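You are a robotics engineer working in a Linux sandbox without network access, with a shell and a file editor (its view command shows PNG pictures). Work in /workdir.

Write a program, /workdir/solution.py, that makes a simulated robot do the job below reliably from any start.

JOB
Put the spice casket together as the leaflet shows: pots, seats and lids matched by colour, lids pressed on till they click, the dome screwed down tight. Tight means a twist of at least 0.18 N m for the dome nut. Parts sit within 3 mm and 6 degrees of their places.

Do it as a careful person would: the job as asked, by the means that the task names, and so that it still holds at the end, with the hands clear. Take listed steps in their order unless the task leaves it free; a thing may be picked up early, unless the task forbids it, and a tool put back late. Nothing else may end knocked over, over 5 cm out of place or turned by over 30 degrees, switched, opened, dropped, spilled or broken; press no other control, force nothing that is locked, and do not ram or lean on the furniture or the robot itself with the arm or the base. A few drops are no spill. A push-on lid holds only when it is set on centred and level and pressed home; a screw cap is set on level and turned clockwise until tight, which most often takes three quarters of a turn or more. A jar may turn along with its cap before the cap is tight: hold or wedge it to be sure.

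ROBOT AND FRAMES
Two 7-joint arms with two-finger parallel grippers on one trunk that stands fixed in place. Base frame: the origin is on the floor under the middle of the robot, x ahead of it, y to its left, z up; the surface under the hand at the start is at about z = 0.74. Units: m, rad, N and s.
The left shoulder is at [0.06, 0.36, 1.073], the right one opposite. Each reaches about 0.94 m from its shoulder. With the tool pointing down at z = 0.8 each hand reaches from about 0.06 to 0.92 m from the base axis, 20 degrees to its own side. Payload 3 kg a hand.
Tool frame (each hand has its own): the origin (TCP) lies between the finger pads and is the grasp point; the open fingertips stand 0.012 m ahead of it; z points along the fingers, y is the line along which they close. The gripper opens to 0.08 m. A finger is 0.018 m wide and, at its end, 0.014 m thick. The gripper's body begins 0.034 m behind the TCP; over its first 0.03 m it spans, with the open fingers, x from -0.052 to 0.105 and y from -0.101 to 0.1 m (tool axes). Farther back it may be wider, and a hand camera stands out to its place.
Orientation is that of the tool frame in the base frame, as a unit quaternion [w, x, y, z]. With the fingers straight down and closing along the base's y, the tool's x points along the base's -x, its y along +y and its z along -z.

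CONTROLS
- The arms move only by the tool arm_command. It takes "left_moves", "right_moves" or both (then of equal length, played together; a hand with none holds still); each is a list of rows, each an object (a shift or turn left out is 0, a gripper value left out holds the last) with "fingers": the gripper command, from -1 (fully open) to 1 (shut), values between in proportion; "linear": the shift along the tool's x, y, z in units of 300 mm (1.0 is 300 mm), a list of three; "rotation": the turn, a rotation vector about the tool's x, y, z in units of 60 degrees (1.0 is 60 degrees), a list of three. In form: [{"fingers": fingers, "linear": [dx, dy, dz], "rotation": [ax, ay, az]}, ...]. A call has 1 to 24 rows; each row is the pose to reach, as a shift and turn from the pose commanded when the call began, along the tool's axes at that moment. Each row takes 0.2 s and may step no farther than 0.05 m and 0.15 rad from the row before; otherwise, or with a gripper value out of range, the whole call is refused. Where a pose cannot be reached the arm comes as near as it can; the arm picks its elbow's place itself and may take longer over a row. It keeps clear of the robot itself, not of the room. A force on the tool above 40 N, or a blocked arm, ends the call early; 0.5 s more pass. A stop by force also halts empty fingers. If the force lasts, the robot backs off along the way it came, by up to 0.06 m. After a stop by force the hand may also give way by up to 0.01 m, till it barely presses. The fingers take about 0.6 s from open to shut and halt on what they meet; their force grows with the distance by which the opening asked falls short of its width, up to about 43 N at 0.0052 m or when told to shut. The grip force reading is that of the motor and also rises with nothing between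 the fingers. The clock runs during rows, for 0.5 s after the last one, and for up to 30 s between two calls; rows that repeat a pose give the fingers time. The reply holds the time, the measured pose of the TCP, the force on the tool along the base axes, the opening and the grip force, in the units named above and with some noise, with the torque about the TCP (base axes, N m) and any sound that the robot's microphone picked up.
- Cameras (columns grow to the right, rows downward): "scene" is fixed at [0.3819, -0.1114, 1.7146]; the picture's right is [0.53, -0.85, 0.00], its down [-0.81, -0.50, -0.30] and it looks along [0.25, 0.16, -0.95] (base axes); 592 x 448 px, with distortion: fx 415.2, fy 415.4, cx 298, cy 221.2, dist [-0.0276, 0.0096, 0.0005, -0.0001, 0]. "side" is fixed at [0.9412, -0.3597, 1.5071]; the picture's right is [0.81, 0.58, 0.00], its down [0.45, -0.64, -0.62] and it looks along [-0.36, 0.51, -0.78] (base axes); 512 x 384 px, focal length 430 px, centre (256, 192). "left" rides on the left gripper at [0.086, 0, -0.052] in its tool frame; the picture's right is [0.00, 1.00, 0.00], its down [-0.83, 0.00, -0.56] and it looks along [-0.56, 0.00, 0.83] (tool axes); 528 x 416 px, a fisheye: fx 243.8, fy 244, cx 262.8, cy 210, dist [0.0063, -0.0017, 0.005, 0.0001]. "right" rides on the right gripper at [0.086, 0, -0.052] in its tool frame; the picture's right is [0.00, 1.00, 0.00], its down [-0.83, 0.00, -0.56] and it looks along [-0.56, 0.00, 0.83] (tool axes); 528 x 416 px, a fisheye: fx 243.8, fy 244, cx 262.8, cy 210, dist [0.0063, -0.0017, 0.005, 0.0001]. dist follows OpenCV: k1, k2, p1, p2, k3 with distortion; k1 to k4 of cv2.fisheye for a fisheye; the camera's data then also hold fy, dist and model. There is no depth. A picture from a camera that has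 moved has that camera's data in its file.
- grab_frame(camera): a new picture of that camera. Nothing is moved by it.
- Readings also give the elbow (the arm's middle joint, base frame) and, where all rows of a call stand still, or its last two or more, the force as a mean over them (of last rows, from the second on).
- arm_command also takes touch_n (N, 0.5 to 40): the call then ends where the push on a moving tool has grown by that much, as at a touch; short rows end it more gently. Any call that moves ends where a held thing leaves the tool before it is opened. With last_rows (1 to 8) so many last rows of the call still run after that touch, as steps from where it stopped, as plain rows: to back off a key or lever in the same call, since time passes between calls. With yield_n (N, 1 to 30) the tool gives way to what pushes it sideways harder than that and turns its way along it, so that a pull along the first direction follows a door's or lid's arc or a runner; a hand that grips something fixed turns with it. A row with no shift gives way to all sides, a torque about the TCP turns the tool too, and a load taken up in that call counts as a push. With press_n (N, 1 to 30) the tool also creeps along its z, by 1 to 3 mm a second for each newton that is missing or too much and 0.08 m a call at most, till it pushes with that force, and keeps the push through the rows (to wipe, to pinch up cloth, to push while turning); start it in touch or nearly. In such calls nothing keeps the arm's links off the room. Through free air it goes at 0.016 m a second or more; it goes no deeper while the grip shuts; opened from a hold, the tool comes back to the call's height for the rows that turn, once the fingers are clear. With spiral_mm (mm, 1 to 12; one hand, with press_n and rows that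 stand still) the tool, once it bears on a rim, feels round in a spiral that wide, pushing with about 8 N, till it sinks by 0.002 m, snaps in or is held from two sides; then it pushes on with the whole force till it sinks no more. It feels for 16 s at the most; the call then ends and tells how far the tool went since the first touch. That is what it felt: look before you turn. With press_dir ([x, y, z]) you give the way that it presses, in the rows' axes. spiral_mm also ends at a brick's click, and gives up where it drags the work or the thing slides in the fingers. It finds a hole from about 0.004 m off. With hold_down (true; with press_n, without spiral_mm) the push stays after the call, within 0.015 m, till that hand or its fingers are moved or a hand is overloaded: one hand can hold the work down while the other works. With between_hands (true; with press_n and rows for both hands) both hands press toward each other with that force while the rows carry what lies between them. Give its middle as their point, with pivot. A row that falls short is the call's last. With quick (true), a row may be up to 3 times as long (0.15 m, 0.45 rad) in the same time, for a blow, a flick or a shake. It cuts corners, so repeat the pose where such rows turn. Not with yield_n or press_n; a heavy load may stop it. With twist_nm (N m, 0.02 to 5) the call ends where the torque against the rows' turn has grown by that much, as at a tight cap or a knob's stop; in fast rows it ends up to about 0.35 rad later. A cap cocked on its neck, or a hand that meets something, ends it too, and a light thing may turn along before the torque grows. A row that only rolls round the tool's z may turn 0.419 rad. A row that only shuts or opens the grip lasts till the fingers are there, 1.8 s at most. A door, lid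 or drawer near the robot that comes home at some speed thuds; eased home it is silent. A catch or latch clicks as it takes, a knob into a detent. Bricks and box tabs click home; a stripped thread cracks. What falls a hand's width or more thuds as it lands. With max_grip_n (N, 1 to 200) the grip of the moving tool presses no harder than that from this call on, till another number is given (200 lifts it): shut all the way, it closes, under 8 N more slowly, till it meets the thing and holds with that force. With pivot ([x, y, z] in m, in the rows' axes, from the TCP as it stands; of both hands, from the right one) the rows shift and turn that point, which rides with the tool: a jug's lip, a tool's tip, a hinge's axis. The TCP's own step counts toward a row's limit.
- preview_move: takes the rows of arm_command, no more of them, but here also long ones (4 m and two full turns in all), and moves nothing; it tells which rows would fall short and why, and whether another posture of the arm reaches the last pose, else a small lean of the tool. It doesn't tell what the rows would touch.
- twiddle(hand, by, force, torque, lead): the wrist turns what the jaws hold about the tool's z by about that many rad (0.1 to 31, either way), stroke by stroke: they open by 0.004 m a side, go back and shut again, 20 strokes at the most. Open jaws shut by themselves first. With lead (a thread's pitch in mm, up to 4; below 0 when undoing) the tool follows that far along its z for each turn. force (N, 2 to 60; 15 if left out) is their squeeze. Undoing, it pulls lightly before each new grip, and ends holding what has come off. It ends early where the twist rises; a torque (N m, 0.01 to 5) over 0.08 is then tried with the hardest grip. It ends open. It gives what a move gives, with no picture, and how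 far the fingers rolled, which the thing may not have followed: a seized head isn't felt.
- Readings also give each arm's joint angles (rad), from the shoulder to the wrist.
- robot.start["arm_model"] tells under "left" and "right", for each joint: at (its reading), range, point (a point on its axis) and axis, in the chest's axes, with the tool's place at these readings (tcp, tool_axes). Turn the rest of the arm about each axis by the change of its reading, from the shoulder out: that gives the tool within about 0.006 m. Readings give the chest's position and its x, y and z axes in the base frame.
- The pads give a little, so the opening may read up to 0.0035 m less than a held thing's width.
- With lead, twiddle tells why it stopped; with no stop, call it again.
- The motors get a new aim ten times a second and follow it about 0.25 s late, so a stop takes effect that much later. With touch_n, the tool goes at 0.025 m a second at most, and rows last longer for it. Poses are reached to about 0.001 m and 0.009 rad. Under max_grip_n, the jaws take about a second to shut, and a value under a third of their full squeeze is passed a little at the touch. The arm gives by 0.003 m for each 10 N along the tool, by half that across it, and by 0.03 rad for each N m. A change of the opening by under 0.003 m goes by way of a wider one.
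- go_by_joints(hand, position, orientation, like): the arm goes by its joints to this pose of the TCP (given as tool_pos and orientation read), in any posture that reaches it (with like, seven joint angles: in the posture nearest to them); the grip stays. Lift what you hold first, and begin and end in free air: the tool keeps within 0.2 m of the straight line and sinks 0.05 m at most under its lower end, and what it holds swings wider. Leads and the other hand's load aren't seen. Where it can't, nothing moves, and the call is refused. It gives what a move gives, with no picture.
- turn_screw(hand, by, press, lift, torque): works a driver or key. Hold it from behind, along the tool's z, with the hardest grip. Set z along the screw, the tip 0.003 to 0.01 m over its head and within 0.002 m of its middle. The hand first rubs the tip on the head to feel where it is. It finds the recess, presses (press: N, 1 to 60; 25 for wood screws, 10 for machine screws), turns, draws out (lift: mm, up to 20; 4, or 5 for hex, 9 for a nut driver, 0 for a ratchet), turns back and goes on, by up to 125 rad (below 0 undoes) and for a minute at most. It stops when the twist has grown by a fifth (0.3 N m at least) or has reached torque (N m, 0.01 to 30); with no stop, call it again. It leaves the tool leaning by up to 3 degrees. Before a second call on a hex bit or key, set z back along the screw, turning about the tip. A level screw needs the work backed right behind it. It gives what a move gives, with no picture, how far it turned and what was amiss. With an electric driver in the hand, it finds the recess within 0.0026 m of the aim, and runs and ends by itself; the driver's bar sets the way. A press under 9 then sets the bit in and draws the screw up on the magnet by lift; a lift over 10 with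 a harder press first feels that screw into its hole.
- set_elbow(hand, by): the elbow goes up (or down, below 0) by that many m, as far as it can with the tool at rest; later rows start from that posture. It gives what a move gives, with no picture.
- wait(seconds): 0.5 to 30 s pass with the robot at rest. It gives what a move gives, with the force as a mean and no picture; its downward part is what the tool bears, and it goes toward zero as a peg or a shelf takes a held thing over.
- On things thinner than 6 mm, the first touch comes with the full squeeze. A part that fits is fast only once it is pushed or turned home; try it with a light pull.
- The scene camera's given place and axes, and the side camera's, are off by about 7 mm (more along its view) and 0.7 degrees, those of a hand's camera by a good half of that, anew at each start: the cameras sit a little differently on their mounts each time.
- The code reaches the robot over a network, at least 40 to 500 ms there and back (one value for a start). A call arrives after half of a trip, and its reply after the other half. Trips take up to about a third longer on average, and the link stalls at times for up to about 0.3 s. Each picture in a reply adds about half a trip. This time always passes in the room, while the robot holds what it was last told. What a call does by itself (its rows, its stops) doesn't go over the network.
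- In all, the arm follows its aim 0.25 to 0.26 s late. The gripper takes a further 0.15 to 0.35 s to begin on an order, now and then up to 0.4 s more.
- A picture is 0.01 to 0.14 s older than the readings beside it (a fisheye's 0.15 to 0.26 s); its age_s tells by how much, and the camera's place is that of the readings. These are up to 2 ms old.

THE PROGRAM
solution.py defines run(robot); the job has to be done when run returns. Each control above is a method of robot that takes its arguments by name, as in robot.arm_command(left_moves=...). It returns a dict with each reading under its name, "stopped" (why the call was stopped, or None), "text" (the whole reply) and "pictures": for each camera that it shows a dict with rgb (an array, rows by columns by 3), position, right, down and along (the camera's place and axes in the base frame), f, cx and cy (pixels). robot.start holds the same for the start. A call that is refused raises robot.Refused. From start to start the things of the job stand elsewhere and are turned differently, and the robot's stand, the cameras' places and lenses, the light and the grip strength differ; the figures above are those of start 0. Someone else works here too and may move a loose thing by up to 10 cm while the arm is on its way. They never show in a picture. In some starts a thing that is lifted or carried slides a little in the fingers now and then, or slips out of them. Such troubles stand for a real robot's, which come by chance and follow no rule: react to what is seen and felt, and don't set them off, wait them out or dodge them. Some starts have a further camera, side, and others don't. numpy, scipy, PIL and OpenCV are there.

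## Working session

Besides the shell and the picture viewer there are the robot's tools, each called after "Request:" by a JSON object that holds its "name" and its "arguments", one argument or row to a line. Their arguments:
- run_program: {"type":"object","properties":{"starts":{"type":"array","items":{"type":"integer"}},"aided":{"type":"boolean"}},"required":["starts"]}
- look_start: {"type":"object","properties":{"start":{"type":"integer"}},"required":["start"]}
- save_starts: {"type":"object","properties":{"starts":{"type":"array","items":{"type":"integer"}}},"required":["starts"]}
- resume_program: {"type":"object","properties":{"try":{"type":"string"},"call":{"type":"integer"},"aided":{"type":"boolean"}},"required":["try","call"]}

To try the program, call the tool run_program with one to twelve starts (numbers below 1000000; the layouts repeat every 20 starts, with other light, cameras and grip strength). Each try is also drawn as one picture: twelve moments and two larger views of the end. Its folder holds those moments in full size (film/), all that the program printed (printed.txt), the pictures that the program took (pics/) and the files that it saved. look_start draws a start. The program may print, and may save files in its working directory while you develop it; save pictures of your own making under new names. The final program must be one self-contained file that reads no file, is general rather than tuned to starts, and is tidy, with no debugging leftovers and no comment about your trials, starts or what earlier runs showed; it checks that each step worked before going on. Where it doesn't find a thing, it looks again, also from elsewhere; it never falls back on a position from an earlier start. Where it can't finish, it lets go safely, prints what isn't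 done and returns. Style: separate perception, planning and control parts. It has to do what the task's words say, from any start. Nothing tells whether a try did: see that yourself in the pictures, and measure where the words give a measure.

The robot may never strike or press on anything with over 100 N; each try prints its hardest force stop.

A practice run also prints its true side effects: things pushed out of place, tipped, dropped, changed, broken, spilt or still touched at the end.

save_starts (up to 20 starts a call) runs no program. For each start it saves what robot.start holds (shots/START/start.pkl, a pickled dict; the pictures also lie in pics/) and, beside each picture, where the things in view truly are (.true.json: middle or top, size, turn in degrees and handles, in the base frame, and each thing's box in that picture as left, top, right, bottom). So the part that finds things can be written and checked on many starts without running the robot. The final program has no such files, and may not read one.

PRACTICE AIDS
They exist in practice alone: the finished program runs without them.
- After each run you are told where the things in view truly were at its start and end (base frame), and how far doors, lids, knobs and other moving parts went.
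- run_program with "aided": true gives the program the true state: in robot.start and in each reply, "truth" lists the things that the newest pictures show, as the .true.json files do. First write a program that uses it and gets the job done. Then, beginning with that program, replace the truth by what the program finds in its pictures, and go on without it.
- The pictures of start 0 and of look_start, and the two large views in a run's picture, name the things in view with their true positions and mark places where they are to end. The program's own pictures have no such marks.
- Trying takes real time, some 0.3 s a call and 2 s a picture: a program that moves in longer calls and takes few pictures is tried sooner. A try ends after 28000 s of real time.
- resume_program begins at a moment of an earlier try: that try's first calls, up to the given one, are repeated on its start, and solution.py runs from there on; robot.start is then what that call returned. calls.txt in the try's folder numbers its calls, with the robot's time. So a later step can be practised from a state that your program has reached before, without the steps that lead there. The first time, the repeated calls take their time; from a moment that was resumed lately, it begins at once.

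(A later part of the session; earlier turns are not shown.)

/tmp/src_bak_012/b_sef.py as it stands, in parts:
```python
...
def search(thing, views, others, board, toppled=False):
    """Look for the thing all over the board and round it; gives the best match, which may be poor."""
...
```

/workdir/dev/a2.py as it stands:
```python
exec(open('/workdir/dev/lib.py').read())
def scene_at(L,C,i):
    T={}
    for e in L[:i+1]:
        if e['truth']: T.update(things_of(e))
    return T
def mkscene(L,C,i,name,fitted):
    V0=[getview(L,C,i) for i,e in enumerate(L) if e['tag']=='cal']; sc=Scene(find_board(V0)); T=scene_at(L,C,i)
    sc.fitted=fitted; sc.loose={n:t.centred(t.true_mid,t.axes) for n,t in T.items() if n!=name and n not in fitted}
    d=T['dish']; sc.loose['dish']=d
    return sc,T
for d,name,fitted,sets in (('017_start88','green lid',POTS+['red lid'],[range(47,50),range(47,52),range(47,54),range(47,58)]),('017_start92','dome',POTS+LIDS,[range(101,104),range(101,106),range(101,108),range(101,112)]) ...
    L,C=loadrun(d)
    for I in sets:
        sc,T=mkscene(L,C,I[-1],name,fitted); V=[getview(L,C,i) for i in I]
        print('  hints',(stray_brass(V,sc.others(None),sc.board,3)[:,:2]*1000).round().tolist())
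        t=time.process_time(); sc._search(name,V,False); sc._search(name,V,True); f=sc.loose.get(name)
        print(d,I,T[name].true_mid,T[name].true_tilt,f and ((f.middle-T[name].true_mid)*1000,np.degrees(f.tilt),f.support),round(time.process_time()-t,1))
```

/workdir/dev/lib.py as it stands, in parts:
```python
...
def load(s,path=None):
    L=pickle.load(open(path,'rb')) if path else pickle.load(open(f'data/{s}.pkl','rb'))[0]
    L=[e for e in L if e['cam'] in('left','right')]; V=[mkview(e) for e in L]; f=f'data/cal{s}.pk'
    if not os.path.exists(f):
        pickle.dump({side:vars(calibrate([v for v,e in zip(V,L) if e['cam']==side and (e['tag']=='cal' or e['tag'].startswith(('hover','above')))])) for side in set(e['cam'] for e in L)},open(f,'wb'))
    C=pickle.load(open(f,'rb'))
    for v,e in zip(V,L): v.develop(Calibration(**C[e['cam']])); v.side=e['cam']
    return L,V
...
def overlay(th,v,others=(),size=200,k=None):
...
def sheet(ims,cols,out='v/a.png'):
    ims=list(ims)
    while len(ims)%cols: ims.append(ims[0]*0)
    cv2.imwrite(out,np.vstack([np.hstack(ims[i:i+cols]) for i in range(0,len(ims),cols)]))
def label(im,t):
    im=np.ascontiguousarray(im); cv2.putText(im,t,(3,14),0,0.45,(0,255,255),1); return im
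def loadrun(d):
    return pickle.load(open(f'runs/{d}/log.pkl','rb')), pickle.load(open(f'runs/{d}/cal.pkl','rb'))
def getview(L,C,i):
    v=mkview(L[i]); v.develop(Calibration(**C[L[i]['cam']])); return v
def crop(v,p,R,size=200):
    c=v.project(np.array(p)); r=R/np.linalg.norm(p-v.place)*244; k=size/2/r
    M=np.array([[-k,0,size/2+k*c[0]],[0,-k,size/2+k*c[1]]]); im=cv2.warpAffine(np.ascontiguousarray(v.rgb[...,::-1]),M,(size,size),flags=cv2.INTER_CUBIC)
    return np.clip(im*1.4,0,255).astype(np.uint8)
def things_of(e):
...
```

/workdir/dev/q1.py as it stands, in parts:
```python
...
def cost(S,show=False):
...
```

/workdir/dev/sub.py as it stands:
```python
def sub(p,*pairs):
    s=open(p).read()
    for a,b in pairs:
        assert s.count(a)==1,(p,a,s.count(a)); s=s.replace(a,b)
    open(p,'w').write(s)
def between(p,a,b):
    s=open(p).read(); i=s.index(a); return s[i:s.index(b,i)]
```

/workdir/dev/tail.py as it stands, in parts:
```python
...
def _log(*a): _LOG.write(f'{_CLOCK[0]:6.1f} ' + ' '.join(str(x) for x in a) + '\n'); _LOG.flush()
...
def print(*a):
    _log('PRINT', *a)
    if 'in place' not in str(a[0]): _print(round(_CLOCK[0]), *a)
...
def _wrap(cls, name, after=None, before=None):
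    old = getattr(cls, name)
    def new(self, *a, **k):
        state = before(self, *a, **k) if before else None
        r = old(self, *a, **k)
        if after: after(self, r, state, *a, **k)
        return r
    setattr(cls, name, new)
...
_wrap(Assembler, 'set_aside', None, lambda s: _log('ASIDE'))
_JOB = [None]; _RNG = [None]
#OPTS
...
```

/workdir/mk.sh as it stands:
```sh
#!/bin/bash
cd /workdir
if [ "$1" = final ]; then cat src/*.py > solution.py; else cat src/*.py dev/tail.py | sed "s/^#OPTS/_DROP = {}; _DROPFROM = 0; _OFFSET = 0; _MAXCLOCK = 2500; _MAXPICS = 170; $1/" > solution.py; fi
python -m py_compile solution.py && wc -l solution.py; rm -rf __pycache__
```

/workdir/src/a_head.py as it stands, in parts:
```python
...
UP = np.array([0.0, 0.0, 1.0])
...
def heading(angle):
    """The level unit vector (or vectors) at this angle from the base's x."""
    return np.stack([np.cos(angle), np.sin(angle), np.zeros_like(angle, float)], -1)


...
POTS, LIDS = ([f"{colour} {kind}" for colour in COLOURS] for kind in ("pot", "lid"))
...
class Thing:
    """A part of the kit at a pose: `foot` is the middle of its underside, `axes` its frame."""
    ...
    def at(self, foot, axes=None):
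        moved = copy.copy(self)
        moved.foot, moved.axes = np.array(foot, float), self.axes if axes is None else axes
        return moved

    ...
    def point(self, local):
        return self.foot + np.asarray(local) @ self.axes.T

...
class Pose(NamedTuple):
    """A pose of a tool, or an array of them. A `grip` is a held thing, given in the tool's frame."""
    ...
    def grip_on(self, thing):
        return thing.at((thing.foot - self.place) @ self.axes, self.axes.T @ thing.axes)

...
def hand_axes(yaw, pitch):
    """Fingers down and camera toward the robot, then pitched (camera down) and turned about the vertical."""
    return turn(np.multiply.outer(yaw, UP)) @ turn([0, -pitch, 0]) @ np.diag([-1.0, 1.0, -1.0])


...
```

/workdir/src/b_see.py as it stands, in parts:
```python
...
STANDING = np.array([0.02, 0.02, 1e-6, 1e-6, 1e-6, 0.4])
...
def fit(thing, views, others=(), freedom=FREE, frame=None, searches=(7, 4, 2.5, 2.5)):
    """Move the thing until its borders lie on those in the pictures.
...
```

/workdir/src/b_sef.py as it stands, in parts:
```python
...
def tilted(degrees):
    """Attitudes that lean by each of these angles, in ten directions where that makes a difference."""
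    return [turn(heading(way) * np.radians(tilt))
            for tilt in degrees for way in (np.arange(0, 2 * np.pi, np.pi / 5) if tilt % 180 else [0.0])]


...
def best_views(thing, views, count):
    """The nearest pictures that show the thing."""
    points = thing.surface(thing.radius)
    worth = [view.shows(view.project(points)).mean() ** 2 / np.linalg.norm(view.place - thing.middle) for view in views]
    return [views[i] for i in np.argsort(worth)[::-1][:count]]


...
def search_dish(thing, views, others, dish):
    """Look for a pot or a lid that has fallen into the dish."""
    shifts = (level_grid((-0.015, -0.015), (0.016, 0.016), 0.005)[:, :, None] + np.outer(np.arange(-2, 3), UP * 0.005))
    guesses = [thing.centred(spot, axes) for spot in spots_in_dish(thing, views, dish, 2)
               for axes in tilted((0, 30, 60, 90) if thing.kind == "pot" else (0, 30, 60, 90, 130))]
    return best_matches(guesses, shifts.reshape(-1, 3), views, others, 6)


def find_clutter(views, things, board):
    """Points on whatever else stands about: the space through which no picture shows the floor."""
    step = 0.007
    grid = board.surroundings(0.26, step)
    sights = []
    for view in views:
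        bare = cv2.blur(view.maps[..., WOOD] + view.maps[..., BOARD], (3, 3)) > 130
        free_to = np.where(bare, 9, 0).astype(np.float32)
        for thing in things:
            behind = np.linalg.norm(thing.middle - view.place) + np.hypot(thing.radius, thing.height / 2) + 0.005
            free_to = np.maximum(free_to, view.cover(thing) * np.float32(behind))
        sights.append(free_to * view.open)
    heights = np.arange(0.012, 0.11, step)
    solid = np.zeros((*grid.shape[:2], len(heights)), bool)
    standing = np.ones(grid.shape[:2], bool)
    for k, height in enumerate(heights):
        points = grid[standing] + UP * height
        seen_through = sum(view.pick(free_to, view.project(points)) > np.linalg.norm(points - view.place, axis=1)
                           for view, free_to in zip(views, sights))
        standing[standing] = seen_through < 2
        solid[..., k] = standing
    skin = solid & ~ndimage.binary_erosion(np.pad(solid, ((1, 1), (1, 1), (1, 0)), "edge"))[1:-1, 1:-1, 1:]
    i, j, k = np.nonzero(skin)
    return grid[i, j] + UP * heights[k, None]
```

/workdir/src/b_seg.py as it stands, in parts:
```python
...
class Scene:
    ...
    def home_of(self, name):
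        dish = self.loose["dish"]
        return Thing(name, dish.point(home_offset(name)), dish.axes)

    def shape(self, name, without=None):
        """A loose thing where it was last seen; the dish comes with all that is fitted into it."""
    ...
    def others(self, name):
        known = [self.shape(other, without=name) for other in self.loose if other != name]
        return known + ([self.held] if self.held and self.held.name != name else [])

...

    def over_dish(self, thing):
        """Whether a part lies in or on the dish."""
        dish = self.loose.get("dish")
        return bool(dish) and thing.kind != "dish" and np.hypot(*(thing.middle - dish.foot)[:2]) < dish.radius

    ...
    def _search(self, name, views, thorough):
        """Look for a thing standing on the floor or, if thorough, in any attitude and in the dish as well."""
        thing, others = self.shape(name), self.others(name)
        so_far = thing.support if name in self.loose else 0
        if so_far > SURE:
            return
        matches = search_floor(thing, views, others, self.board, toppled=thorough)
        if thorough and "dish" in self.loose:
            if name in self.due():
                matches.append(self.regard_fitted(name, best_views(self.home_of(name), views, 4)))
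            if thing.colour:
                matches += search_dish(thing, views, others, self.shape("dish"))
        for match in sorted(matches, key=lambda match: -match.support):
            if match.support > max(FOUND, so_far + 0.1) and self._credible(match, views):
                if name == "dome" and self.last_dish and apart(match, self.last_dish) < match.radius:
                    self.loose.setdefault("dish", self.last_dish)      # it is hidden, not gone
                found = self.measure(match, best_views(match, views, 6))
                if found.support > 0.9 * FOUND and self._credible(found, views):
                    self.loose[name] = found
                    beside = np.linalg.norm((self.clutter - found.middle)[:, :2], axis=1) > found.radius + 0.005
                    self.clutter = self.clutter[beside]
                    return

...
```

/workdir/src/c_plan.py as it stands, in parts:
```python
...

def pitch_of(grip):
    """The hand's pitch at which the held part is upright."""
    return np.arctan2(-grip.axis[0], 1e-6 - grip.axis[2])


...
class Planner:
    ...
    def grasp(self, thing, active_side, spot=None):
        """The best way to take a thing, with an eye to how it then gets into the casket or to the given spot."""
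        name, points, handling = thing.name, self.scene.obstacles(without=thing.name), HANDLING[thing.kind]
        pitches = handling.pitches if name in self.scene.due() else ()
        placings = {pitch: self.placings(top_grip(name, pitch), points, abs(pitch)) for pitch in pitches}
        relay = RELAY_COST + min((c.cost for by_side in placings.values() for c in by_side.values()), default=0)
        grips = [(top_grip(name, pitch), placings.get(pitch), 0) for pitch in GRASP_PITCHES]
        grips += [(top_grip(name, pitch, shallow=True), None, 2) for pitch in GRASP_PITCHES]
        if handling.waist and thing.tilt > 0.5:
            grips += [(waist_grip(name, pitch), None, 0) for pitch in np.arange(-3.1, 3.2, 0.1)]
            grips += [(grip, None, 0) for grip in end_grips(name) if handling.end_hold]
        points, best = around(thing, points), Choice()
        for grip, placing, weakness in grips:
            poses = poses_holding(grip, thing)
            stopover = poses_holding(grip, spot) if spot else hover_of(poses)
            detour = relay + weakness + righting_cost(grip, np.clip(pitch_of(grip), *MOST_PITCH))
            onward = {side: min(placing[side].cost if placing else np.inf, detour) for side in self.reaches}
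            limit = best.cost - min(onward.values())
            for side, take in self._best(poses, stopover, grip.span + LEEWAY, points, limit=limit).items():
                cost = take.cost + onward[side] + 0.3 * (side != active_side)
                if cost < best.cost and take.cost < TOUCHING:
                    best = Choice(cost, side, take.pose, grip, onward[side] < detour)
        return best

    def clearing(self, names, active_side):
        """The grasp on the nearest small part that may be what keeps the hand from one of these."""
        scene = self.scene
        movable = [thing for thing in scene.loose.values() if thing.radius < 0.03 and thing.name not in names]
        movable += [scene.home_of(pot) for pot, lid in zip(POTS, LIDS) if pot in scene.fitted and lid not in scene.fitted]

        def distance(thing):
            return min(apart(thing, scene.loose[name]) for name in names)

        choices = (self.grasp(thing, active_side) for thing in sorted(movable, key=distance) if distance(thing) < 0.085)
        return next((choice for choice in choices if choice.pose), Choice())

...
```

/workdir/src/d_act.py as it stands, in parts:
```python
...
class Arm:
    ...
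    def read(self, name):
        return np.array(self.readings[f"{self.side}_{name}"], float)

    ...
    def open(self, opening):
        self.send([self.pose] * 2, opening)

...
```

```bash
cd /workdir; grep -v '^ *[0-9.]*   #' runs/018_start95/log.txt | tail -22 | cut -c1-200; grep -A12 'DROP white lid' runs/018_start92/log.txt | cut -c1-200; grep -v '^ *[0-9.]*   #' runs/018_start92/log.txt | grep -v 'FITTED\|MISSING' | tail -32 | cut -c1-170
cat > dev/a6.py <<'EOF'
exec(open('/workdir/dev/lib.py').read())
ims=[]
for d,I in (('018_start95',range(-8,-4)),('018_start92',[-19,-18,-17,-16])):
    L,C=loadrun(d)
    for i in I:
        v=getview(L,C,i); T=things_of(L[i])
        if 'white lid' in T: ims.append(label(crop(v,T['white lid'].true_mid,0.07,260),f"{i%len(L)} {T['white lid'].true_tilt}"))
sheet(ims,4)
EOF
python dev/a6.py
```

```text
 371.2 TAKE white lid left cost 0.9 direct True pitch -0.00 z [  0.   0. -10.] cpu 87
 382.6 SEE white lid [610.8 -10.9 762.8] tilt 0.0 sup 0.60 | err [-1.2 -0.9 -0.2] true tilt 0 (#256)
 392.8 GRIP white lid [579.9 194.  889.2] tilt 0.3 sup 0.70 | err [-1.1 -0.  -0.8] true tilt 1 (#263) moved [-0. -0. -0.] [0. 0. 0.] foot [-0.6 -0.  23.3] pitch -0.0
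 392.8 SEE dish [619.4 204.2 806.2] tilt 0.0 sup 0.70 | err [-0.6 -0.8 -0.8] true tilt 0 (#263)
 392.8 FITTED white pot [591.  176.5 775.2] tilt 0.0 sup 0.66 | err [-1.  -0.5 -0.8] true tilt 0 (#263) off home [-0.2  0.6 -0. ]
 392.8 LOWER white lid offset [-0. -0.  0.]
 395.2 DROP white lid
 395.2 PRINT trouble: dropped on purpose white lid
 399.0 FITTED white lid [591.2 175.8 799.7] tilt 0.0 sup 0.00 | err [ 27.2 -29.2  17.7] true tilt 44 (#269) off home [-0. -0.  0.]
 399.0 MISSING ['white lid']
 417.8 FITTED white lid [591.2 175.5 799.7] tilt 0.0 sup 0.09 | err [ 27.2 -29.5  17.7] true tilt 44 (#281) off home [ 0.  -0.3 -0. ]
 417.8 FITTED white lid [591.2 175.5 799.7] tilt 0.0 sup 0.09 | err [ 27.2 -29.5  17.7] true tilt 44 (#281) off home [ 0.  -0.3 -0. ]
 417.8 SEE white lid [563.9 205.2 781.6] tilt 43.7 sup 0.73 | err [-0.1  0.2 -0.4] true tilt 44 (#281)
 449.6 FITTED white lid [591.1 175.6 799.7] tilt 0.0 sup 0.19 | err [ 27.1 -29.4  17.7] true tilt 44 (#293) off home [-0.1 -0.2  0. ]
 449.6 FITTED white lid [591.1 175.6 799.7] tilt 0.0 sup 0.19 | err [ 27.1 -29.4  17.7] true tilt 44 (#293) off home [-0.1 -0.2  0. ]
 449.6 SEE white lid [564.2 205.2 781.9] tilt 42.7 sup 0.69 | err [ 0.2  0.2 -0.1] true tilt 44 (#293)
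 449.6 PRINT stuck: out of reach: white lid
 485.0 FITTED white lid [591.5 175.7 799.7] tilt 0.0 sup 0.12 | err [ 27.5 -29.3  17.7] true tilt 44 (#305) off home [ 0.3 -0.2 -0. ]
 485.0 FITTED white lid [591.5 175.7 799.7] tilt 0.0 sup 0.12 | err [ 27.5 -29.3  17.7] true tilt 44 (#305) off home [ 0.3 -0.2 -0. ]
 485.0 SEE white lid [563.9 205.1 781.4] tilt 43.0 sup 0.73 | err [-0.1  0.1 -0.6] true tilt 44 (#305)
 485.0 PRINT stuck: out of reach: white lid
 506.4 PRINT not done: red lid, blue lid, white lid, dome, nut
 541.5 DROP white lid
 541.5 PRINT trouble: dropped on purpose white lid
 543.1   #291 l 2r [0. 0. 0.] [0 0 0]  -> [480.2 263.7 887.6] F [-0.5, -0.5, 0.4] Tz 0.02 w 46.8 0.1 q [ 1.5 -0.3  0.5 -2.7] 
 544.6   #292 l 3r [ -0.1  -0.1 -50. ] [0 0 0]  -> [478.5 264.3 937.3] F [0.4, -0.7, -0.1] Tz 0.01 w 46.8 0.0 q [ 1.9 -0.5  0.7 -2.5] 
 546.1   #294 picture 47
 546.1 FITTED white lid [486.7 286.8 787.7] tilt 0.0 sup 0.00 | err [-3.3 -5.2  7.7] true tilt 180 (#294) off home [0. 0. 0.]
 546.1 MISSING ['white lid']
 558.6   #296 l 24r [20.6 17.1 27.1] [   0    0 -157]  -> [501.  247.6 910.3] F [0.9, -0.1, -0.9] Tz -0.01 w 80.0 0.1 q [ 2.1  0.   0.6 -0.1] 
 562.5   #297 l 15r [-14.3  -4.4  18.4] [  0   0 -95]  -> [513.  238.4 891.3] F [0.3, 1.0, 0.5] Tz 0.0 w 80.0 0.1 q [2.1 0.3 0.6 1.4] 
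 564.0   #299 picture 48
 568.8   #301 l 13r [-19.4  25.7  -0.1] [ 0  0 75]  -> [493.2 263.  892. ] F [0.3, -0.8, 1.1] Tz 0.0 w 80.0 0.0 q [2.1 0.1 0.5 0.2] 
 570.3   #303 picture 49
 575.2   #305 l 13r [-19.7  26.9   0.3] [ 0  0 75]  -> [513.1 291.3 891. ] F [0.2, 0.3, 1.0] Tz 0.02 w 80.0 0.2 q [ 2.2  0.2  0.6 -1.3] 
 480.9 TAKE green lid left cost 1.7 direct True pitch -0.00 z [ -0.  -0. -10.] cpu 71
 497.2 SEE green lid [552.4 242.3 790.6] tilt 1.1 sup 0.88 | err [ 0.4 -0.7  0.6] true tilt 0 (#266)
 515.3 SEE dish [519.7 264.2 794.2] tilt 0.0 sup 0.84 | err [ 0.7 -0.8 -0.8] true tilt 0 (#278)
 515.3 PRINT green lid: in place
 515.3 TAKE white lid left cost 1.0 direct True pitch -0.00 z [  0.   0. -10.] cpu 74
 525.2 SEE white lid [719.2  43.2 762.8] tilt 0.0 sup 0.66 | err [-0.8 -0.8 -0.2] true tilt 0 (#282)
 541.5 DROP white lid
 541.5 PRINT trouble: dropped on purpose white lid
 693.9 SEE white lid [899.7 193.6 748.2] tilt 143.4 sup 0.48 | err [409.7 -98.4 -31.8] true tilt 180 (#347)
 693.9 TAKE blue lid right cost 5.4 direct False pitch -0.12 z [ 1.2  0.2 -9.9] cpu 159
 728.0 SEE blue lid [ 793.9 -114.   750.8] tilt 0.0 sup 0.80 | err [-1.1 -0.  -0.2] true tilt 0 (#354)
 737.0 ASIDE
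 741.4 DROP blue lid
 741.4 PRINT trouble: dropped on purpose blue lid
 746.1 SEE blue lid [706.3  11.7 762.8] tilt 0.0 sup 0.63 | err [-0.7 -0.3 -0.2] true tilt 0 (#365)
 746.1 TAKE blue lid left cost 1.2 direct True pitch -0.00 z [  0.   0. -10.] cpu 164
 767.3 SEE blue lid [707.5  12.2 762.8] tilt 0.0 sup 0.72 | err [ 0.5  0.2 -0.2] true tilt 0 (#372)
 781.0 GRIP blue lid [544.7 292.1 873.1] tilt 0.2 sup 0.87 | err [-0.3  0.1 -0.9] true tilt 1 (#379) moved [ 0.  0. -0.] [0. 0. 0.] foot [ 0.4  0.  24.9] pitch -0.0
 781.0 SEE dish [519.4 264.7 794.2] tilt 0.0 sup 0.71 | err [ 0.4 -0.3 -0.8] true tilt 0 (#379)
 781.0 LOWER blue lid offset [0. 0. 0.]
 788.1 HEIGHT 5.4
 789.9 HEIGHT 1.2
 789.9 HEIGHT 1.2
 798.6 SEE dish [519.5 264.7 794.2] tilt 0.0 sup 0.72 | err [ 0.5 -0.3 -0.8] true tilt 0 (#391)
 798.6 PRINT blue lid: in place
1057.3 SEE white lid [566.9 271.2 757.9] tilt 129.9 sup 0.55 | err [ 75.9 -20.8 -22.1] true tilt 180 (#483)
1117.4 SEE white lid [478.4 307.  768. ] tilt 102.2 sup 0.49 | err [-12.6  15.  -12. ] true tilt 180 (#504)
1260.4 SEE white lid [572.7 248.4 755.1] tilt 123.0 sup 0.57 | err [ 81.7 -43.6 -24.9] true tilt 180 (#551)
1359.3 SEE white lid [483.6 301.8 768.7] tilt 132.0 sup 0.57 | err [ -7.4   9.8 -11.3] true tilt 180 (#580)
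1756.9 PRINT stuck: not found: white lid
2146.5 PRINT stuck: not found: white lid
2169.7 PRINT not done: white lid, dome, nut
```

View /workdir/v/a.png

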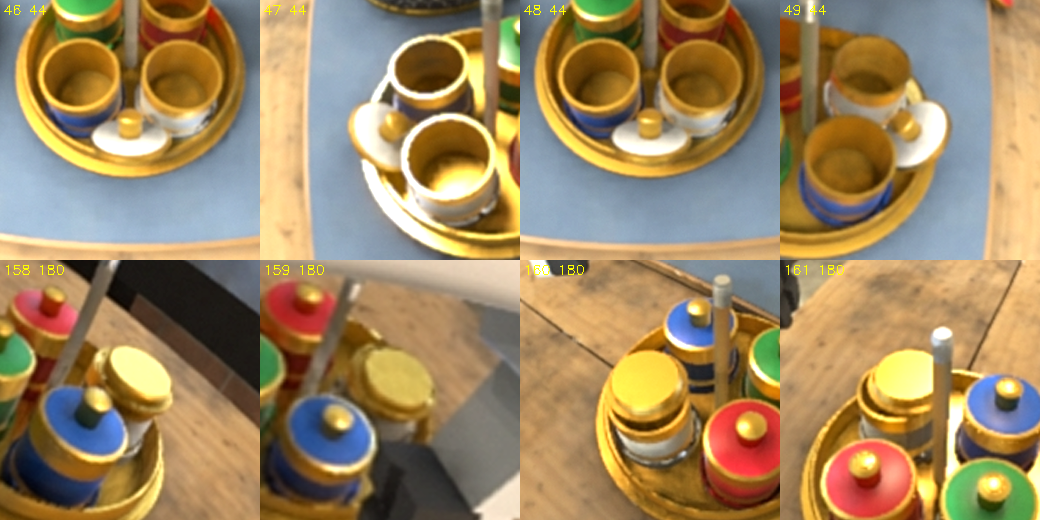

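```bash
cd /workdir; python - <<'EOF'
import re,glob,pickle,numpy as np
N={'casket dish':'dish','engraved dome':'dome','dome nut':'nut'}
for c in 'red green blue white'.split(): N[c+' spice pot']=c+' pot'; N[c+' pot lid']=c+' lid'
runs=sorted(glob.glob('runs/01[3-8]*/log.txt')); n=0
for f in runs:
    lines=open(f).read().split('\n'); name=None; L=None
    for k,l in enumerate(lines):
        m=re.search(r'TAKE (.*?) (left|right) cost.*direct (\w+)',l)
        if m: name=m.group(1); direct=m.group(3)
        if 'PRINT trouble' in l and ('left the tool' in l or 'slipped' in l):
            L=L or pickle.load(open(f.replace('log.txt','log.pkl'),'rb'))
            pics=[int(m.group(1)) for m in (re.search(r'picture (\d+)',x) for x in lines[k:]) if m][:4]; T={}
            for i in pics[::-1]:
                for t in L[i]['truth'] or []: T[N.get(t['name'])]=t
            call=[x for x in lines[:k] if '#' in x and ' -> ' in x][-1]; n+=1
            pos=np.array(re.search(r'-> \[(.*?)\]',call).group(1).split(),float)
            if name in T and 'dish' in T: d=np.array(T[name]['centre'])-T['dish']['centre']; print(f[5:16],name,direct,re.search(r'row \d+',l) and re.search(r'row \d+',l).group(0),'hand from dish',round(np.hypot(*(pos[:2]-1000*np.array(T['dish']['centre'][:2])))),'z',pos[2],'landed',round(np.hypot(*d[:2])*1000),'tilt',T[name]['tilt'])
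            else: print(f[5:16],name,'?')
print(n,'slips in',len(runs),'runs')
EOF
```

```text
013_start66 white pot True row 15 hand from dish 61 z 921.9 landed 125 tilt 0
014_start62 red pot True row 6 hand from dish 68 z 895.0 landed 162 tilt 0
014_start64 blue pot True row 7 hand from dish 123 z 833.7 landed 155 tilt 0
014_start64 red pot True row 8 hand from dish 101 z 908.4 landed 41 tilt 0
014_start65 blue pot True row 8 hand from dish 132 z 839.7 landed 223 tilt 90
015_start68 green pot True row 24 hand from dish 59 z 909.3 landed 40 tilt 0
015_start70 red pot True row 8 hand from dish 195 z 897.7 landed 214 tilt 90
015_start70 white pot True row 7 hand from dish 154 z 925.6 landed 202 tilt 0
015_start70 red pot False row 11 hand from dish 186 z 806.9 landed 1009 tilt 0
015_start71 blue pot True row 9 hand from dish 118 z 905.8 landed 198 tilt 90
016_start76 white pot True row 9 hand from dish 49 z 910.0 landed 68 tilt 0
016_start78 blue lid False None hand from dish 251 z 803.8 landed 251 tilt 0
016_start78 dome True row 7 hand from dish 147 z 900.5 landed 206 tilt 0
016_start79 white pot True row 7 hand from dish 50 z 877.8 landed 40 tilt 0
016_start79 green pot True row 11 hand from dish 254 z 829.7 landed 267 tilt 90
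016_start79 red pot True row 7 hand from dish 128 z 852.1 landed 148 tilt 0
016_start79 red pot True row 7 hand from dish 121 z 861.7 landed 147 tilt 0
016_start79 green pot False row 8 hand from dish 265 z 815.2 landed 260 tilt 0
017_start83 dome True row 13 hand from dish 95 z 960.4 landed 95 tilt 20
017_start91 red pot True row 7 hand from dish 235 z 829.4 landed 310 tilt 0
017_start91 blue lid True row 22 hand from dish 124 z 841.5 landed 189 tilt 0
018_start85 white pot True row 7 hand from dish 216 z 831.4 landed 247 tilt 0
018_start88 blue pot True row 9 hand from dish 44 z 906.3 landed 36 tilt 74
018_start93 red pot True row 7 hand from dish 112 z 827.3 landed 157 tilt 0
018_start95 red pot True row 7 hand from dish 112 z 825.9 landed 157 tilt 0
018_start95 blue pot True row 10 hand from dish 147 z 828.1 landed 196 tilt 0
018_start97 white lid True row 7 hand from dish 174 z 815.5 landed 229 tilt 0
27 slips in 50 runs
```

```bash
cd /workdir; python - <<'EOF'
import sys; sys.path.insert(0,'dev')
from sub import *
sub('src/c_plan.py',
('''def pitch_of(grip):''','''def spare_grips(name):
    """Weak grips for a crowded dish: a pinch on a pot's wall, or a hold on the plug of an upturned lid."""
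    thing = Thing(name)
    if thing.kind == "pot":
        thing.span = 0.0045
        return [Pose(np.array([0, 0.0197, 0.039]), hand_axes(0.0, 0)).grip_on(thing)]
    thing.span = 0.0375
    return [Pose(UP * -0.006, hand_axes(0.0, np.pi)).grip_on(thing)] if thing.kind == "lid" else []


def pitch_of(grip):'''),
('''        if handling.waist and thing.tilt > 0.5:
''','''        grips += [(grip, None, 3) for grip in spare_grips(name) if self.scene.over_dish(thing)]
        if handling.waist and thing.tilt > 0.5:
'''))
sub('src/b_seg.py',
('''                matches += search_dish(thing, views, others, self.shape("dish"))
''','''                matches += search_dish(thing, views, others, self.shape("dish"))
            if thing.kind == "lid":
                matches += search_upturned(thing, views, others, [self.home_of(pot) for pot in self.open_pots()])
'''),
('''    def over_dish(self, thing):''','''    def open_pots(self):
        return [pot for pot, lid in zip(POTS, LIDS) if pot in self.fitted and lid not in self.fitted]

    def over_dish(self, thing):'''))
sub('src/c_plan.py',
('''[scene.home_of(pot) for pot, lid in zip(POTS, LIDS) if pot in scene.fitted and lid not in scene.fitted]''','''[scene.home_of(pot) for pot in scene.open_pots()]'''))
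sub('src/b_sef.py',
('''def find_clutter(''','''def search_upturned(lid, views, others, pots):
    """Look for a lid that lies upside down on an open pot, where it shows no paint."""
    guesses = [lid.at(pot.point(UP * (pot.height + 0.008) + offset), *tilted([180]))
               for pot in pots for offset in 0.004 * heading(np.arange(0, 2 * np.pi, np.pi / 2))]
    return [fit(guess, best_views(guess, views, 6), others, STANDING) for guess in guesses]


def find_clutter('''))
sub('dev/tail.py',('''_JOB = [None]''','''def _preset(s, r, st, board):
    if _PRESET:
        c = lambda n: np.array(_TRUTH[n]['centre']) - _TRUTH['dish']['centre']
        s.fitted = [n for n in POTS + LIDS if n in _TRUTH and abs(np.hypot(*c(n)[:2]) - 0.04) < 0.002 and abs(c(n)[2] + (0.031 if 'pot' in n else 0.006)) < 0.0015]
        _log('PRESET', s.fitted)
_wrap(Scene, '__init__', _preset)
_JOB = [None]'''))
EOF
sed -i 's/_DROP = {};/_PRESET = 0; _DROP = {};/' mk.sh
cat > dev/a7.py <<'EOF'
exec(open('/workdir/dev/a2.py').read().split('for d,name')[0])
L,C=loadrun('018_start92'); ims=[]
for name,fitted,sets in (('white lid',POTS+['red lid','green lid'],[[47],[48,49,50],[48,49,50,51,52]]),('white lid',POTS+['red lid','green lid','blue lid'],[[158,159,160],[159,160,161]]),('white lid',POTS+['red lid'],[[i] for i in (40,41,42,43)]+[[40,41,42]])):
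  for I in sets:
    sc,T=mkscene(L,C,I[-1],name,fitted); V=[getview(L,C,i) for i in I]; th=Thing(name); sc.loose['dish']=fit(sc.shape('dish'),V,[],STANDING); others=sc.others(name)
    ms=sorted(search_upturned(th,V,others,[sc.home_of(p) for p in sc.open_pots()]),key=lambda m:-m.support)
    print(I,[(((m.middle-T[name].true_mid)*1000).round(1).tolist(),round(float(m.support),2)) for m in ms[:3]], 'raw',[round(float(fit(m.at(m.foot),V,others,STANDING,searches=(2.5,)).support),2) for m in ms[:1]])
    if len(I)==3 and len(ims)<6: ims+=[overlay(ms[0],v,others,260) for v in V]
sheet(ims,3)
EOF
python dev/a7.py
```

```text
[47] [([-4.4, -4.0, -0.5], 0.42), ([-0.4, -1.1, -0.5], 0.15), ([49.1, 2.0, -0.5], 0.0)] raw [0.17]
[48, 49, 50] [([49.3, 3.9, -0.5], 0.56), ([49.4, 3.7, -0.5], 0.56), ([50.6, 5.8, -0.5], 0.46)] raw [0.48]
[48, 49, 50, 51, 52] [([49.4, 3.7, -0.5], 0.6), ([49.5, 4.2, -0.5], 0.57), ([50.7, 5.7, -0.5], 0.52)] raw [0.52]
[158, 159, 160] [([-1.0, -0.5, -0.5], 0.3), ([-1.9, -2.4, -0.5], 0.19), ([-1.4, -1.2, -0.5], 0.19)] raw [0.19]
[159, 160, 161] [([-0.8, 2.3, -0.5], 0.46), ([-0.8, 2.4, -0.5], 0.44), ([-0.8, 2.3, -0.5], 0.41)] raw [0.41]
[40] [([-221.4, 237.1, 16.5], 0.3), ([-159.1, 240.1, 16.5], 0.28), ([-172.3, 194.0, 16.5], 0.25)] raw [0.33]
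[41] [([-161.4, 206.9, 16.5], 0.36), ([-172.3, 200.1, 16.5], 0.33), ([-180.8, 251.9, 16.5], 0.23)] raw [0.29]
[42] [([-162.1, 202.8, 16.5], 0.37), ([-162.2, 203.1, 16.5], 0.36), ([-180.3, 250.6, 16.5], 0.33)] raw [0.42]
[43] [([-164.9, 200.4, 16.5], 0.48), ([-165.3, 200.8, 16.5], 0.41), ([-165.0, 200.2, 16.5], 0.4)] raw [0.43]
[40, 41, 42] [([-162.0, 202.7, 16.5], 0.41), ([-162.0, 202.6, 16.5], 0.39), ([-167.8, 242.8, 16.5], 0.37)] raw [0.41]
```

View /workdir/v/a.png

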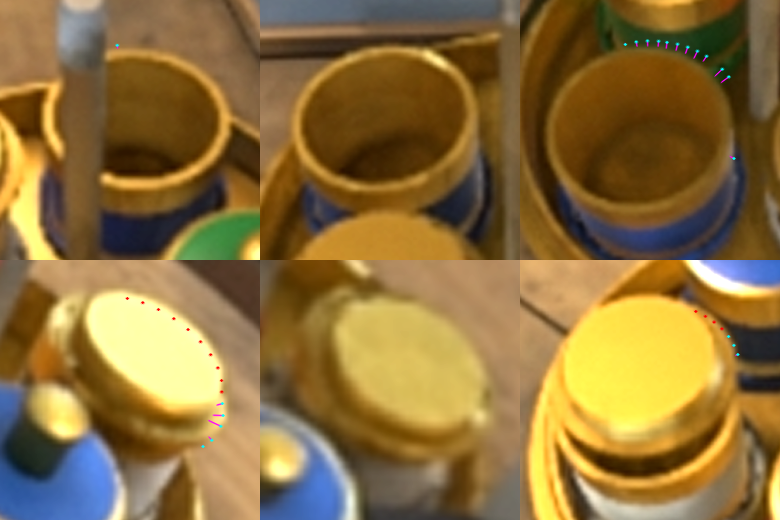

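```bash
cd /workdir; python - <<'EOF'
import sys; sys.path.insert(0,'dev')
from sub import *
sub('src/c_plan.py',
(between('src/c_plan.py','def spare_grips','def pitch_of'),'''def wall_grip(name):
    """The pinch on a pot's wall with one finger inside, good for lifting it out of a crowded dish."""
    thing = Thing(name)
    thing.span = 0.0045
    return Pose(np.array([0, 0.0197, 0.039]), hand_axes(0.0, 0)).grip_on(thing)


'''),
('''        grips += [(grip, None, 3) for grip in spare_grips(name) if self.scene.over_dish(thing)]
''','''        if thing.kind == "pot" and self.scene.over_dish(thing):
            grips.append((wall_grip(name), None, 3))
'''),
('''[scene.home_of(pot) for pot in scene.open_pots()]''','''[scene.home_of(pot) for pot, lid in zip(POTS, LIDS) if pot in scene.fitted and lid not in scene.fitted]'''))
sub('src/b_seg.py',
('''            if thing.kind == "lid":
                matches += search_upturned(thing, views, others, [self.home_of(pot) for pot in self.open_pots()])
''',''),
(between('src/b_seg.py','    def open_pots','    def over_dish'),''))
sub('src/b_sef.py',(between('src/b_sef.py','def search_upturned','def find_clutter'),''))
EOF
./mk.sh "_PRESET=1"; sed -n 266,272p runs/018_start95/calls.txt | cut -c1-150; grep -n 'DROP' -A4 runs/018_start95/log.txt | tail -5 | cut -c1-160
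```

```text
2024 solution.py
266 396.7 s arm_command
267 397.9 s arm_command
268 399.0 s wait
269 399.2 s grab_frame
270 403.0 s preview_move
271 407.2 s arm_command
272 408.3 s wait
268: 395.2 DROP white lid
269- 395.2 PRINT trouble: dropped on purpose white lid
270- 396.7   #266 l 2r [0. 0. 0.] [0 0 0]  -> [589.  180.8 896.8] F [0.1, -0.4, 0.5] Tz -0.01 w 46.4 0.1 q [ 1.  -0.6  0.8 -2.1] 
271- 397.9   #267 l 3r [ -0.3  -0.  -50. ] [0 0 0]  -> [588.6 181.5 946.4] F [0.2, 0.3, 0.1] Tz 0.0 w 46.4 0.0 q [ 1.1 -0.5  0.9 -2.2] 
272- 399.0   #269 picture 44
```

Request:
{"name": "resume_program", "arguments": {
  "try": "018_start95",
  "call": 269,
  "aided": true
}}

```text
start 95: the program ran to its end; ended at 828 s after 332 calls; force stops 0; side effects: none; picture: runs/019_start95/film.png
truly, at the start (base frame, m): casket dish middle [0.62, 0.205, 0.807], turned -90.0 degrees; red spice pot middle [0.7, 0.07, 0.771], turned -90.0 degrees; green spice pot middle [0.556, -0.099, 0.771], turned 26.0 degrees; blue spice pot middle [0.472, 0.104, 0.759], turned 149.0 degrees; white spice pot middle [0.7, -0.006, 0.771], turned -90.0 degrees; engraved dome middle [0.62, 0.392, 0.796], turned -90.0 degrees; red pot lid middle [0.446, -0.038, 0.751], turned 82.0 degrees; green pot lid middle [0.603, 0.066, 0.763], turned -150.0 degrees; blue pot lid middle [0.7, -0.082, 0.763], turned -90.0 degrees; white pot lid middle [0.612, -0.01, 0.763], turned 20.0 degrees; dome nut middle [0.663, -0.179, 0.755], turned 74.0 degrees; tumbler middle [0.606, -0.263, 0.769], turned -90.0 degrees; tumbler middle [0.606, -0.182, 0.769], turned -90.0 degrees; tumbler middle [0.606, -0.344, 0.769], turned -90.0 degrees; tumbler middle [0.525, -0.263, 0.769], turned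 -90.0 degrees; tumbler middle [0.525, -0.182, 0.769], turned -90.0 degrees
truly, at the end (base frame, m): casket dish middle [0.634, 0.202, 0.807], turned -91.0 degrees; red spice pot middle [0.663, 0.173, 0.776], turned -144.0 degrees; green spice pot middle [0.662, 0.23, 0.776], turned 89.0 degrees; blue spice pot middle [0.443, 0.123, 0.759], turned 72.0 degrees; white spice pot middle [0.606, 0.174, 0.776], turned 135.0 degrees; engraved dome middle [0.62, 0.392, 0.796], turned -90.0 degrees; red pot lid middle [0.448, -0.034, 0.751], turned 71.0 degrees; green pot lid middle [0.617, 0.064, 0.763], turned -119.0 degrees; blue pot lid middle [0.7, -0.082, 0.763], turned -90.0 degrees; white pot lid middle [0.613, -0.011, 0.763], turned 20.0 degrees; dome nut middle [0.663, -0.179, 0.755], turned 74.0 degrees; brown carton left wall middle [0.415, -0.49, 0.748], turned to 2.0 degrees (shut 90.0, open 0.0); brown carton left bottom flap middle [0.338, -0.49, 0.748], turned to 0.0 degrees (shut 90.0, open 0.0); brown carton middle [0.415, -0.52, 0.742], turned -90.0 degrees; brown carton left top flap middle [0.493, -0.49, 0.748], turned to 0.0 degrees (shut 90.0, open 0.0); brown carton front bottom flap middle [0.334, -0.52, 0.742], turned to 0.0 degrees (shut 90.0, open 0.0)
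truly, parts that move: brown carton left wall turns from 90 (shut) to 0 (open) degrees: 2 at the start, 2 to 2 on the way, 2 at the end; brown carton left bottom flap turns from 90 (shut) to 0 (open) degrees: 0 at the start, 0 to 0 on the way, 0 at the end; brown carton left top flap turns from 90 (shut) to 0 (open) degrees: 0 at the start, 0 to 0 on the way, 0 at the end; brown carton front bottom flap turns from 90 (shut) to 0 (open) degrees: 0 at the start, 0 to 0 on the way, 0 at the end
524 trouble: the blue pot cannot be put in with this grip
551 trouble: the blue pot cannot be put in with this grip
574 trouble: the blue pot cannot be put in with this grip
596 trouble: the blue pot cannot be put in with this grip
620 trouble: the blue pot cannot be put in with this grip
641 trouble: the blue pot cannot be put in with this grip
663 trouble: the blue pot cannot be put in with this grip
685 trouble: the blue pot cannot be put in with this grip
688 trouble: the left arm was stopped: stopped in row 5 (left hand): the held thing left the tool; the commanded pose is now the measured one
705 trouble: the blue pot cannot be put in with this grip
727 trouble: the blue pot cannot be put in with this grip
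747 trouble: the blue pot cannot be put in with this grip
768 trouble: the blue pot cannot be put in with this grip
788 trouble: the blue pot cannot be put in with this grip
808 trouble: the blue pot cannot be put in with this grip
828 not done: blue pot, red lid, green lid, blue lid, white lid, dome, nut
fitted 3 clock 827.6 cpu 95
```

```bash
cd /workdir; grep -v '^ *[0-9.]*   #' runs/019_start95/log.txt | head -48 | cut -c1-200; grep -n 'cannot be put in' runs/0*/log.txt | cut -d: -f1 | uniq -c
```

```text
 477.9 PRESET ['red pot', 'green pot', 'white pot']
 477.9 SEE dish [633.9 201.2 806.2] tilt 0.0 sup 0.77 | err [-0.1 -0.8 -0.8] true tilt 0 (#73)
 477.9 SEE dome [619.4 392.2 796.1] tilt 0.0 sup 1.01 | err [-0.6  0.2  0.1] true tilt 0 (#73)
 477.9 SEE blue pot [469.  116.1 758.7] tilt 0.0 sup 0.73 | err [ 0.   0.1 -0.3] true tilt 0 (#73)
 477.9 SEE red lid [447.1 -33.4 750.8] tilt 0.0 sup 0.88 | err [-0.9  0.6 -0.2] true tilt 0 (#73)
 477.9 SEE green lid [617.4  64.4 762.8] tilt 0.0 sup 0.77 | err [ 0.4  0.4 -0.2] true tilt 0 (#73)
 477.9 SEE blue lid [699.5 -81.5 762.8] tilt 0.0 sup 0.60 | err [-0.5  0.5 -0.2] true tilt 0 (#73)
 477.9 SEE white lid [612.6 -10.3 762.8] tilt 0.0 sup 0.53 | err [-0.4  0.7 -0.2] true tilt 0 (#73)
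 477.9 SEE nut [ 662.6 -178.2  754.8] tilt 0.0 sup 0.89 | err [-0.4  0.8 -0.2] true tilt 0 (#73)
 477.9 TAKE blue pot left cost 3.7 direct True pitch -0.12 z [-1.2  0.  -9.9] cpu 65
 518.5 SEE blue pot [469.3 115.8 758.7] tilt 0.0 sup 0.73 | err [ 0.3 -0.2 -0.3] true tilt 0 (#79)
 523.9 PRINT trouble: the blue pot cannot be put in with this grip
 523.9 ASIDE
 527.5 GRIP blue pot [439.6 113.8 784. ] tilt 0.3 sup 0.84 | err [-0.4 -0.2  0. ] true tilt 0 (#87) moved [ 0. -0.  0.] [-0. -0. -0.] foot [-4.1 -0.  34.8] pitch 6.9
 535.4 SEE blue pot [440.5 112.4 758.7] tilt 0.0 sup 0.78 | err [-0.5  0.4 -0.3] true tilt 0 (#94)
 535.4 TAKE blue pot left cost 23.7 direct True pitch 0.35 z [-2.7  2.1 -9.4] cpu 67
 546.0 SEE blue pot [438.1 113.4 756.7] tilt 0.7 sup 0.75 | err [-2.9  1.4 -2.3] true tilt 0 (#99)
 551.3 PRINT trouble: the blue pot cannot be put in with this grip
 551.3 ASIDE
 554.7 GRIP blue pot [440.6 112.9 783.8] tilt 0.4 sup 0.74 | err [-2.4  0.9 -1.2] true tilt 1 (#106) moved [ 0.2  0.1 -0.6] [-0.1 -0.1  0. ] foot [12.4  0.1 34.1] pitch -20.0
 562.5 SEE blue pot [440.5 112.5 758.7] tilt 0.0 sup 0.65 | err [-1.5  0.5 -0.3] true tilt 0 (#113)
 562.5 TAKE blue pot left cost 23.7 direct True pitch 0.35 z [-3.  -1.7 -9.4] cpu 69
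 567.8 SEE blue pot [438.8 110.5 756.4] tilt 0.6 sup 0.78 | err [-3.2 -1.5 -2.6] true tilt 0 (#117)
 574.3 PRINT trouble: the blue pot cannot be put in with this grip
 574.3 ASIDE
 577.7 GRIP blue pot [441.1 113.3 784.5] tilt 0.4 sup 0.86 | err [-1.9 -1.7 -1.5] true tilt 0 (#125) moved [ 0.5  0.1 -1.6] [0.  0.2 0. ] foot [13.1  0.1 32.7] pitch -20.3
 585.6 SEE blue pot [441.5 113.2 758.7] tilt 0.0 sup 0.73 | err [-0.5 -0.8 -0.3] true tilt 0 (#132)
 585.6 TAKE blue pot left cost 23.7 direct True pitch 0.35 z [-2.7  2.1 -9.4] cpu 71
 590.9 SEE blue pot [439.7 115.2 756.6] tilt 0.7 sup 0.74 | err [-2.3  1.2 -2.4] true tilt 0 (#136)
 596.2 PRINT trouble: the blue pot cannot be put in with this grip
 596.2 ASIDE
 599.5 GRIP blue pot [439.5 113.2 784.3] tilt 0.2 sup 0.75 | err [-1.5  1.2 -1.7] true tilt 0 (#143) moved [ 0.1  0.1 -0.6] [-0.1  0.   0. ] foot [11.7  0.2 32.7] pitch -20.1
 607.4 SEE blue pot [440.8 112.  758.7] tilt 0.0 sup 0.64 | err [-1.2 -0.  -0.3] true tilt 0 (#150)
 607.4 TAKE blue pot left cost 23.7 direct True pitch 0.35 z [-3.  -1.7 -9.4] cpu 73
 612.7 SEE blue pot [440.8 111.4 758.7] tilt 0.0 sup 0.70 | err [-1.2 -0.6 -0.3] true tilt 0 (#154)
 620.2 PRINT trouble: the blue pot cannot be put in with this grip
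 620.2 ASIDE
 623.5 GRIP blue pot [440.7 114.1 783.3] tilt 0.0 sup 0.82 | err [-1.3  0.1 -0.7] true tilt 0 (#163) moved [-0. -0.  0.] [0. 0. 0.] foot [13.2 -0.  34.2] pitch -20.1
 631.4 SEE blue pot [439.6 111.1 758.7] tilt 0.0 sup 0.68 | err [-0.4 -0.9 -0.3] true tilt 0 (#170)
 631.4 TAKE blue pot left cost 23.7 direct True pitch 0.35 z [-2.7  2.1 -9.4] cpu 76
 636.6 SEE blue pot [437.8 113.2 756.6] tilt 0.7 sup 0.77 | err [-2.2  1.2 -2.4] true tilt 0 (#174)
 641.4 PRINT trouble: the blue pot cannot be put in with this grip
 641.4 ASIDE
 644.7 GRIP blue pot [440.6 112.4 784.9] tilt 0.5 sup 0.73 | err [-1.4  0.4 -1.1] true tilt 1 (#181) moved [ 0.3  0.4 -1.5] [-0.3 -0.   0.2] foot [13.4  0.5 33. ] pitch -20.1
 652.5 SEE blue pot [440.7 111.4 758.7] tilt 0.0 sup 0.65 | err [-1.3 -0.6 -0.3] true tilt 0 (#188)
 652.5 TAKE blue pot left cost 23.7 direct True pitch 0.35 z [-3.  -1.7 -9.4] cpu 78
 657.8 SEE blue pot [440.8 110.9 758.7] tilt 0.0 sup 0.71 | err [-1.2 -1.1 -0.3] true tilt 0 (#192)
 663.2 PRINT trouble: the blue pot cannot be put in with this grip
      3 runs/012_start40/log.txt
      1 runs/012_start51/log.txt
      3 runs/012_start53/log.txt
      1 runs/013_start66/log.txt
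      1 runs/015_start69/log.txt
      1 runs/016_start78/log.txt
      1 runs/018_start82/log.txt
      1 runs/018_start96/log.txt
     14 runs/019_start95/log.txt
```

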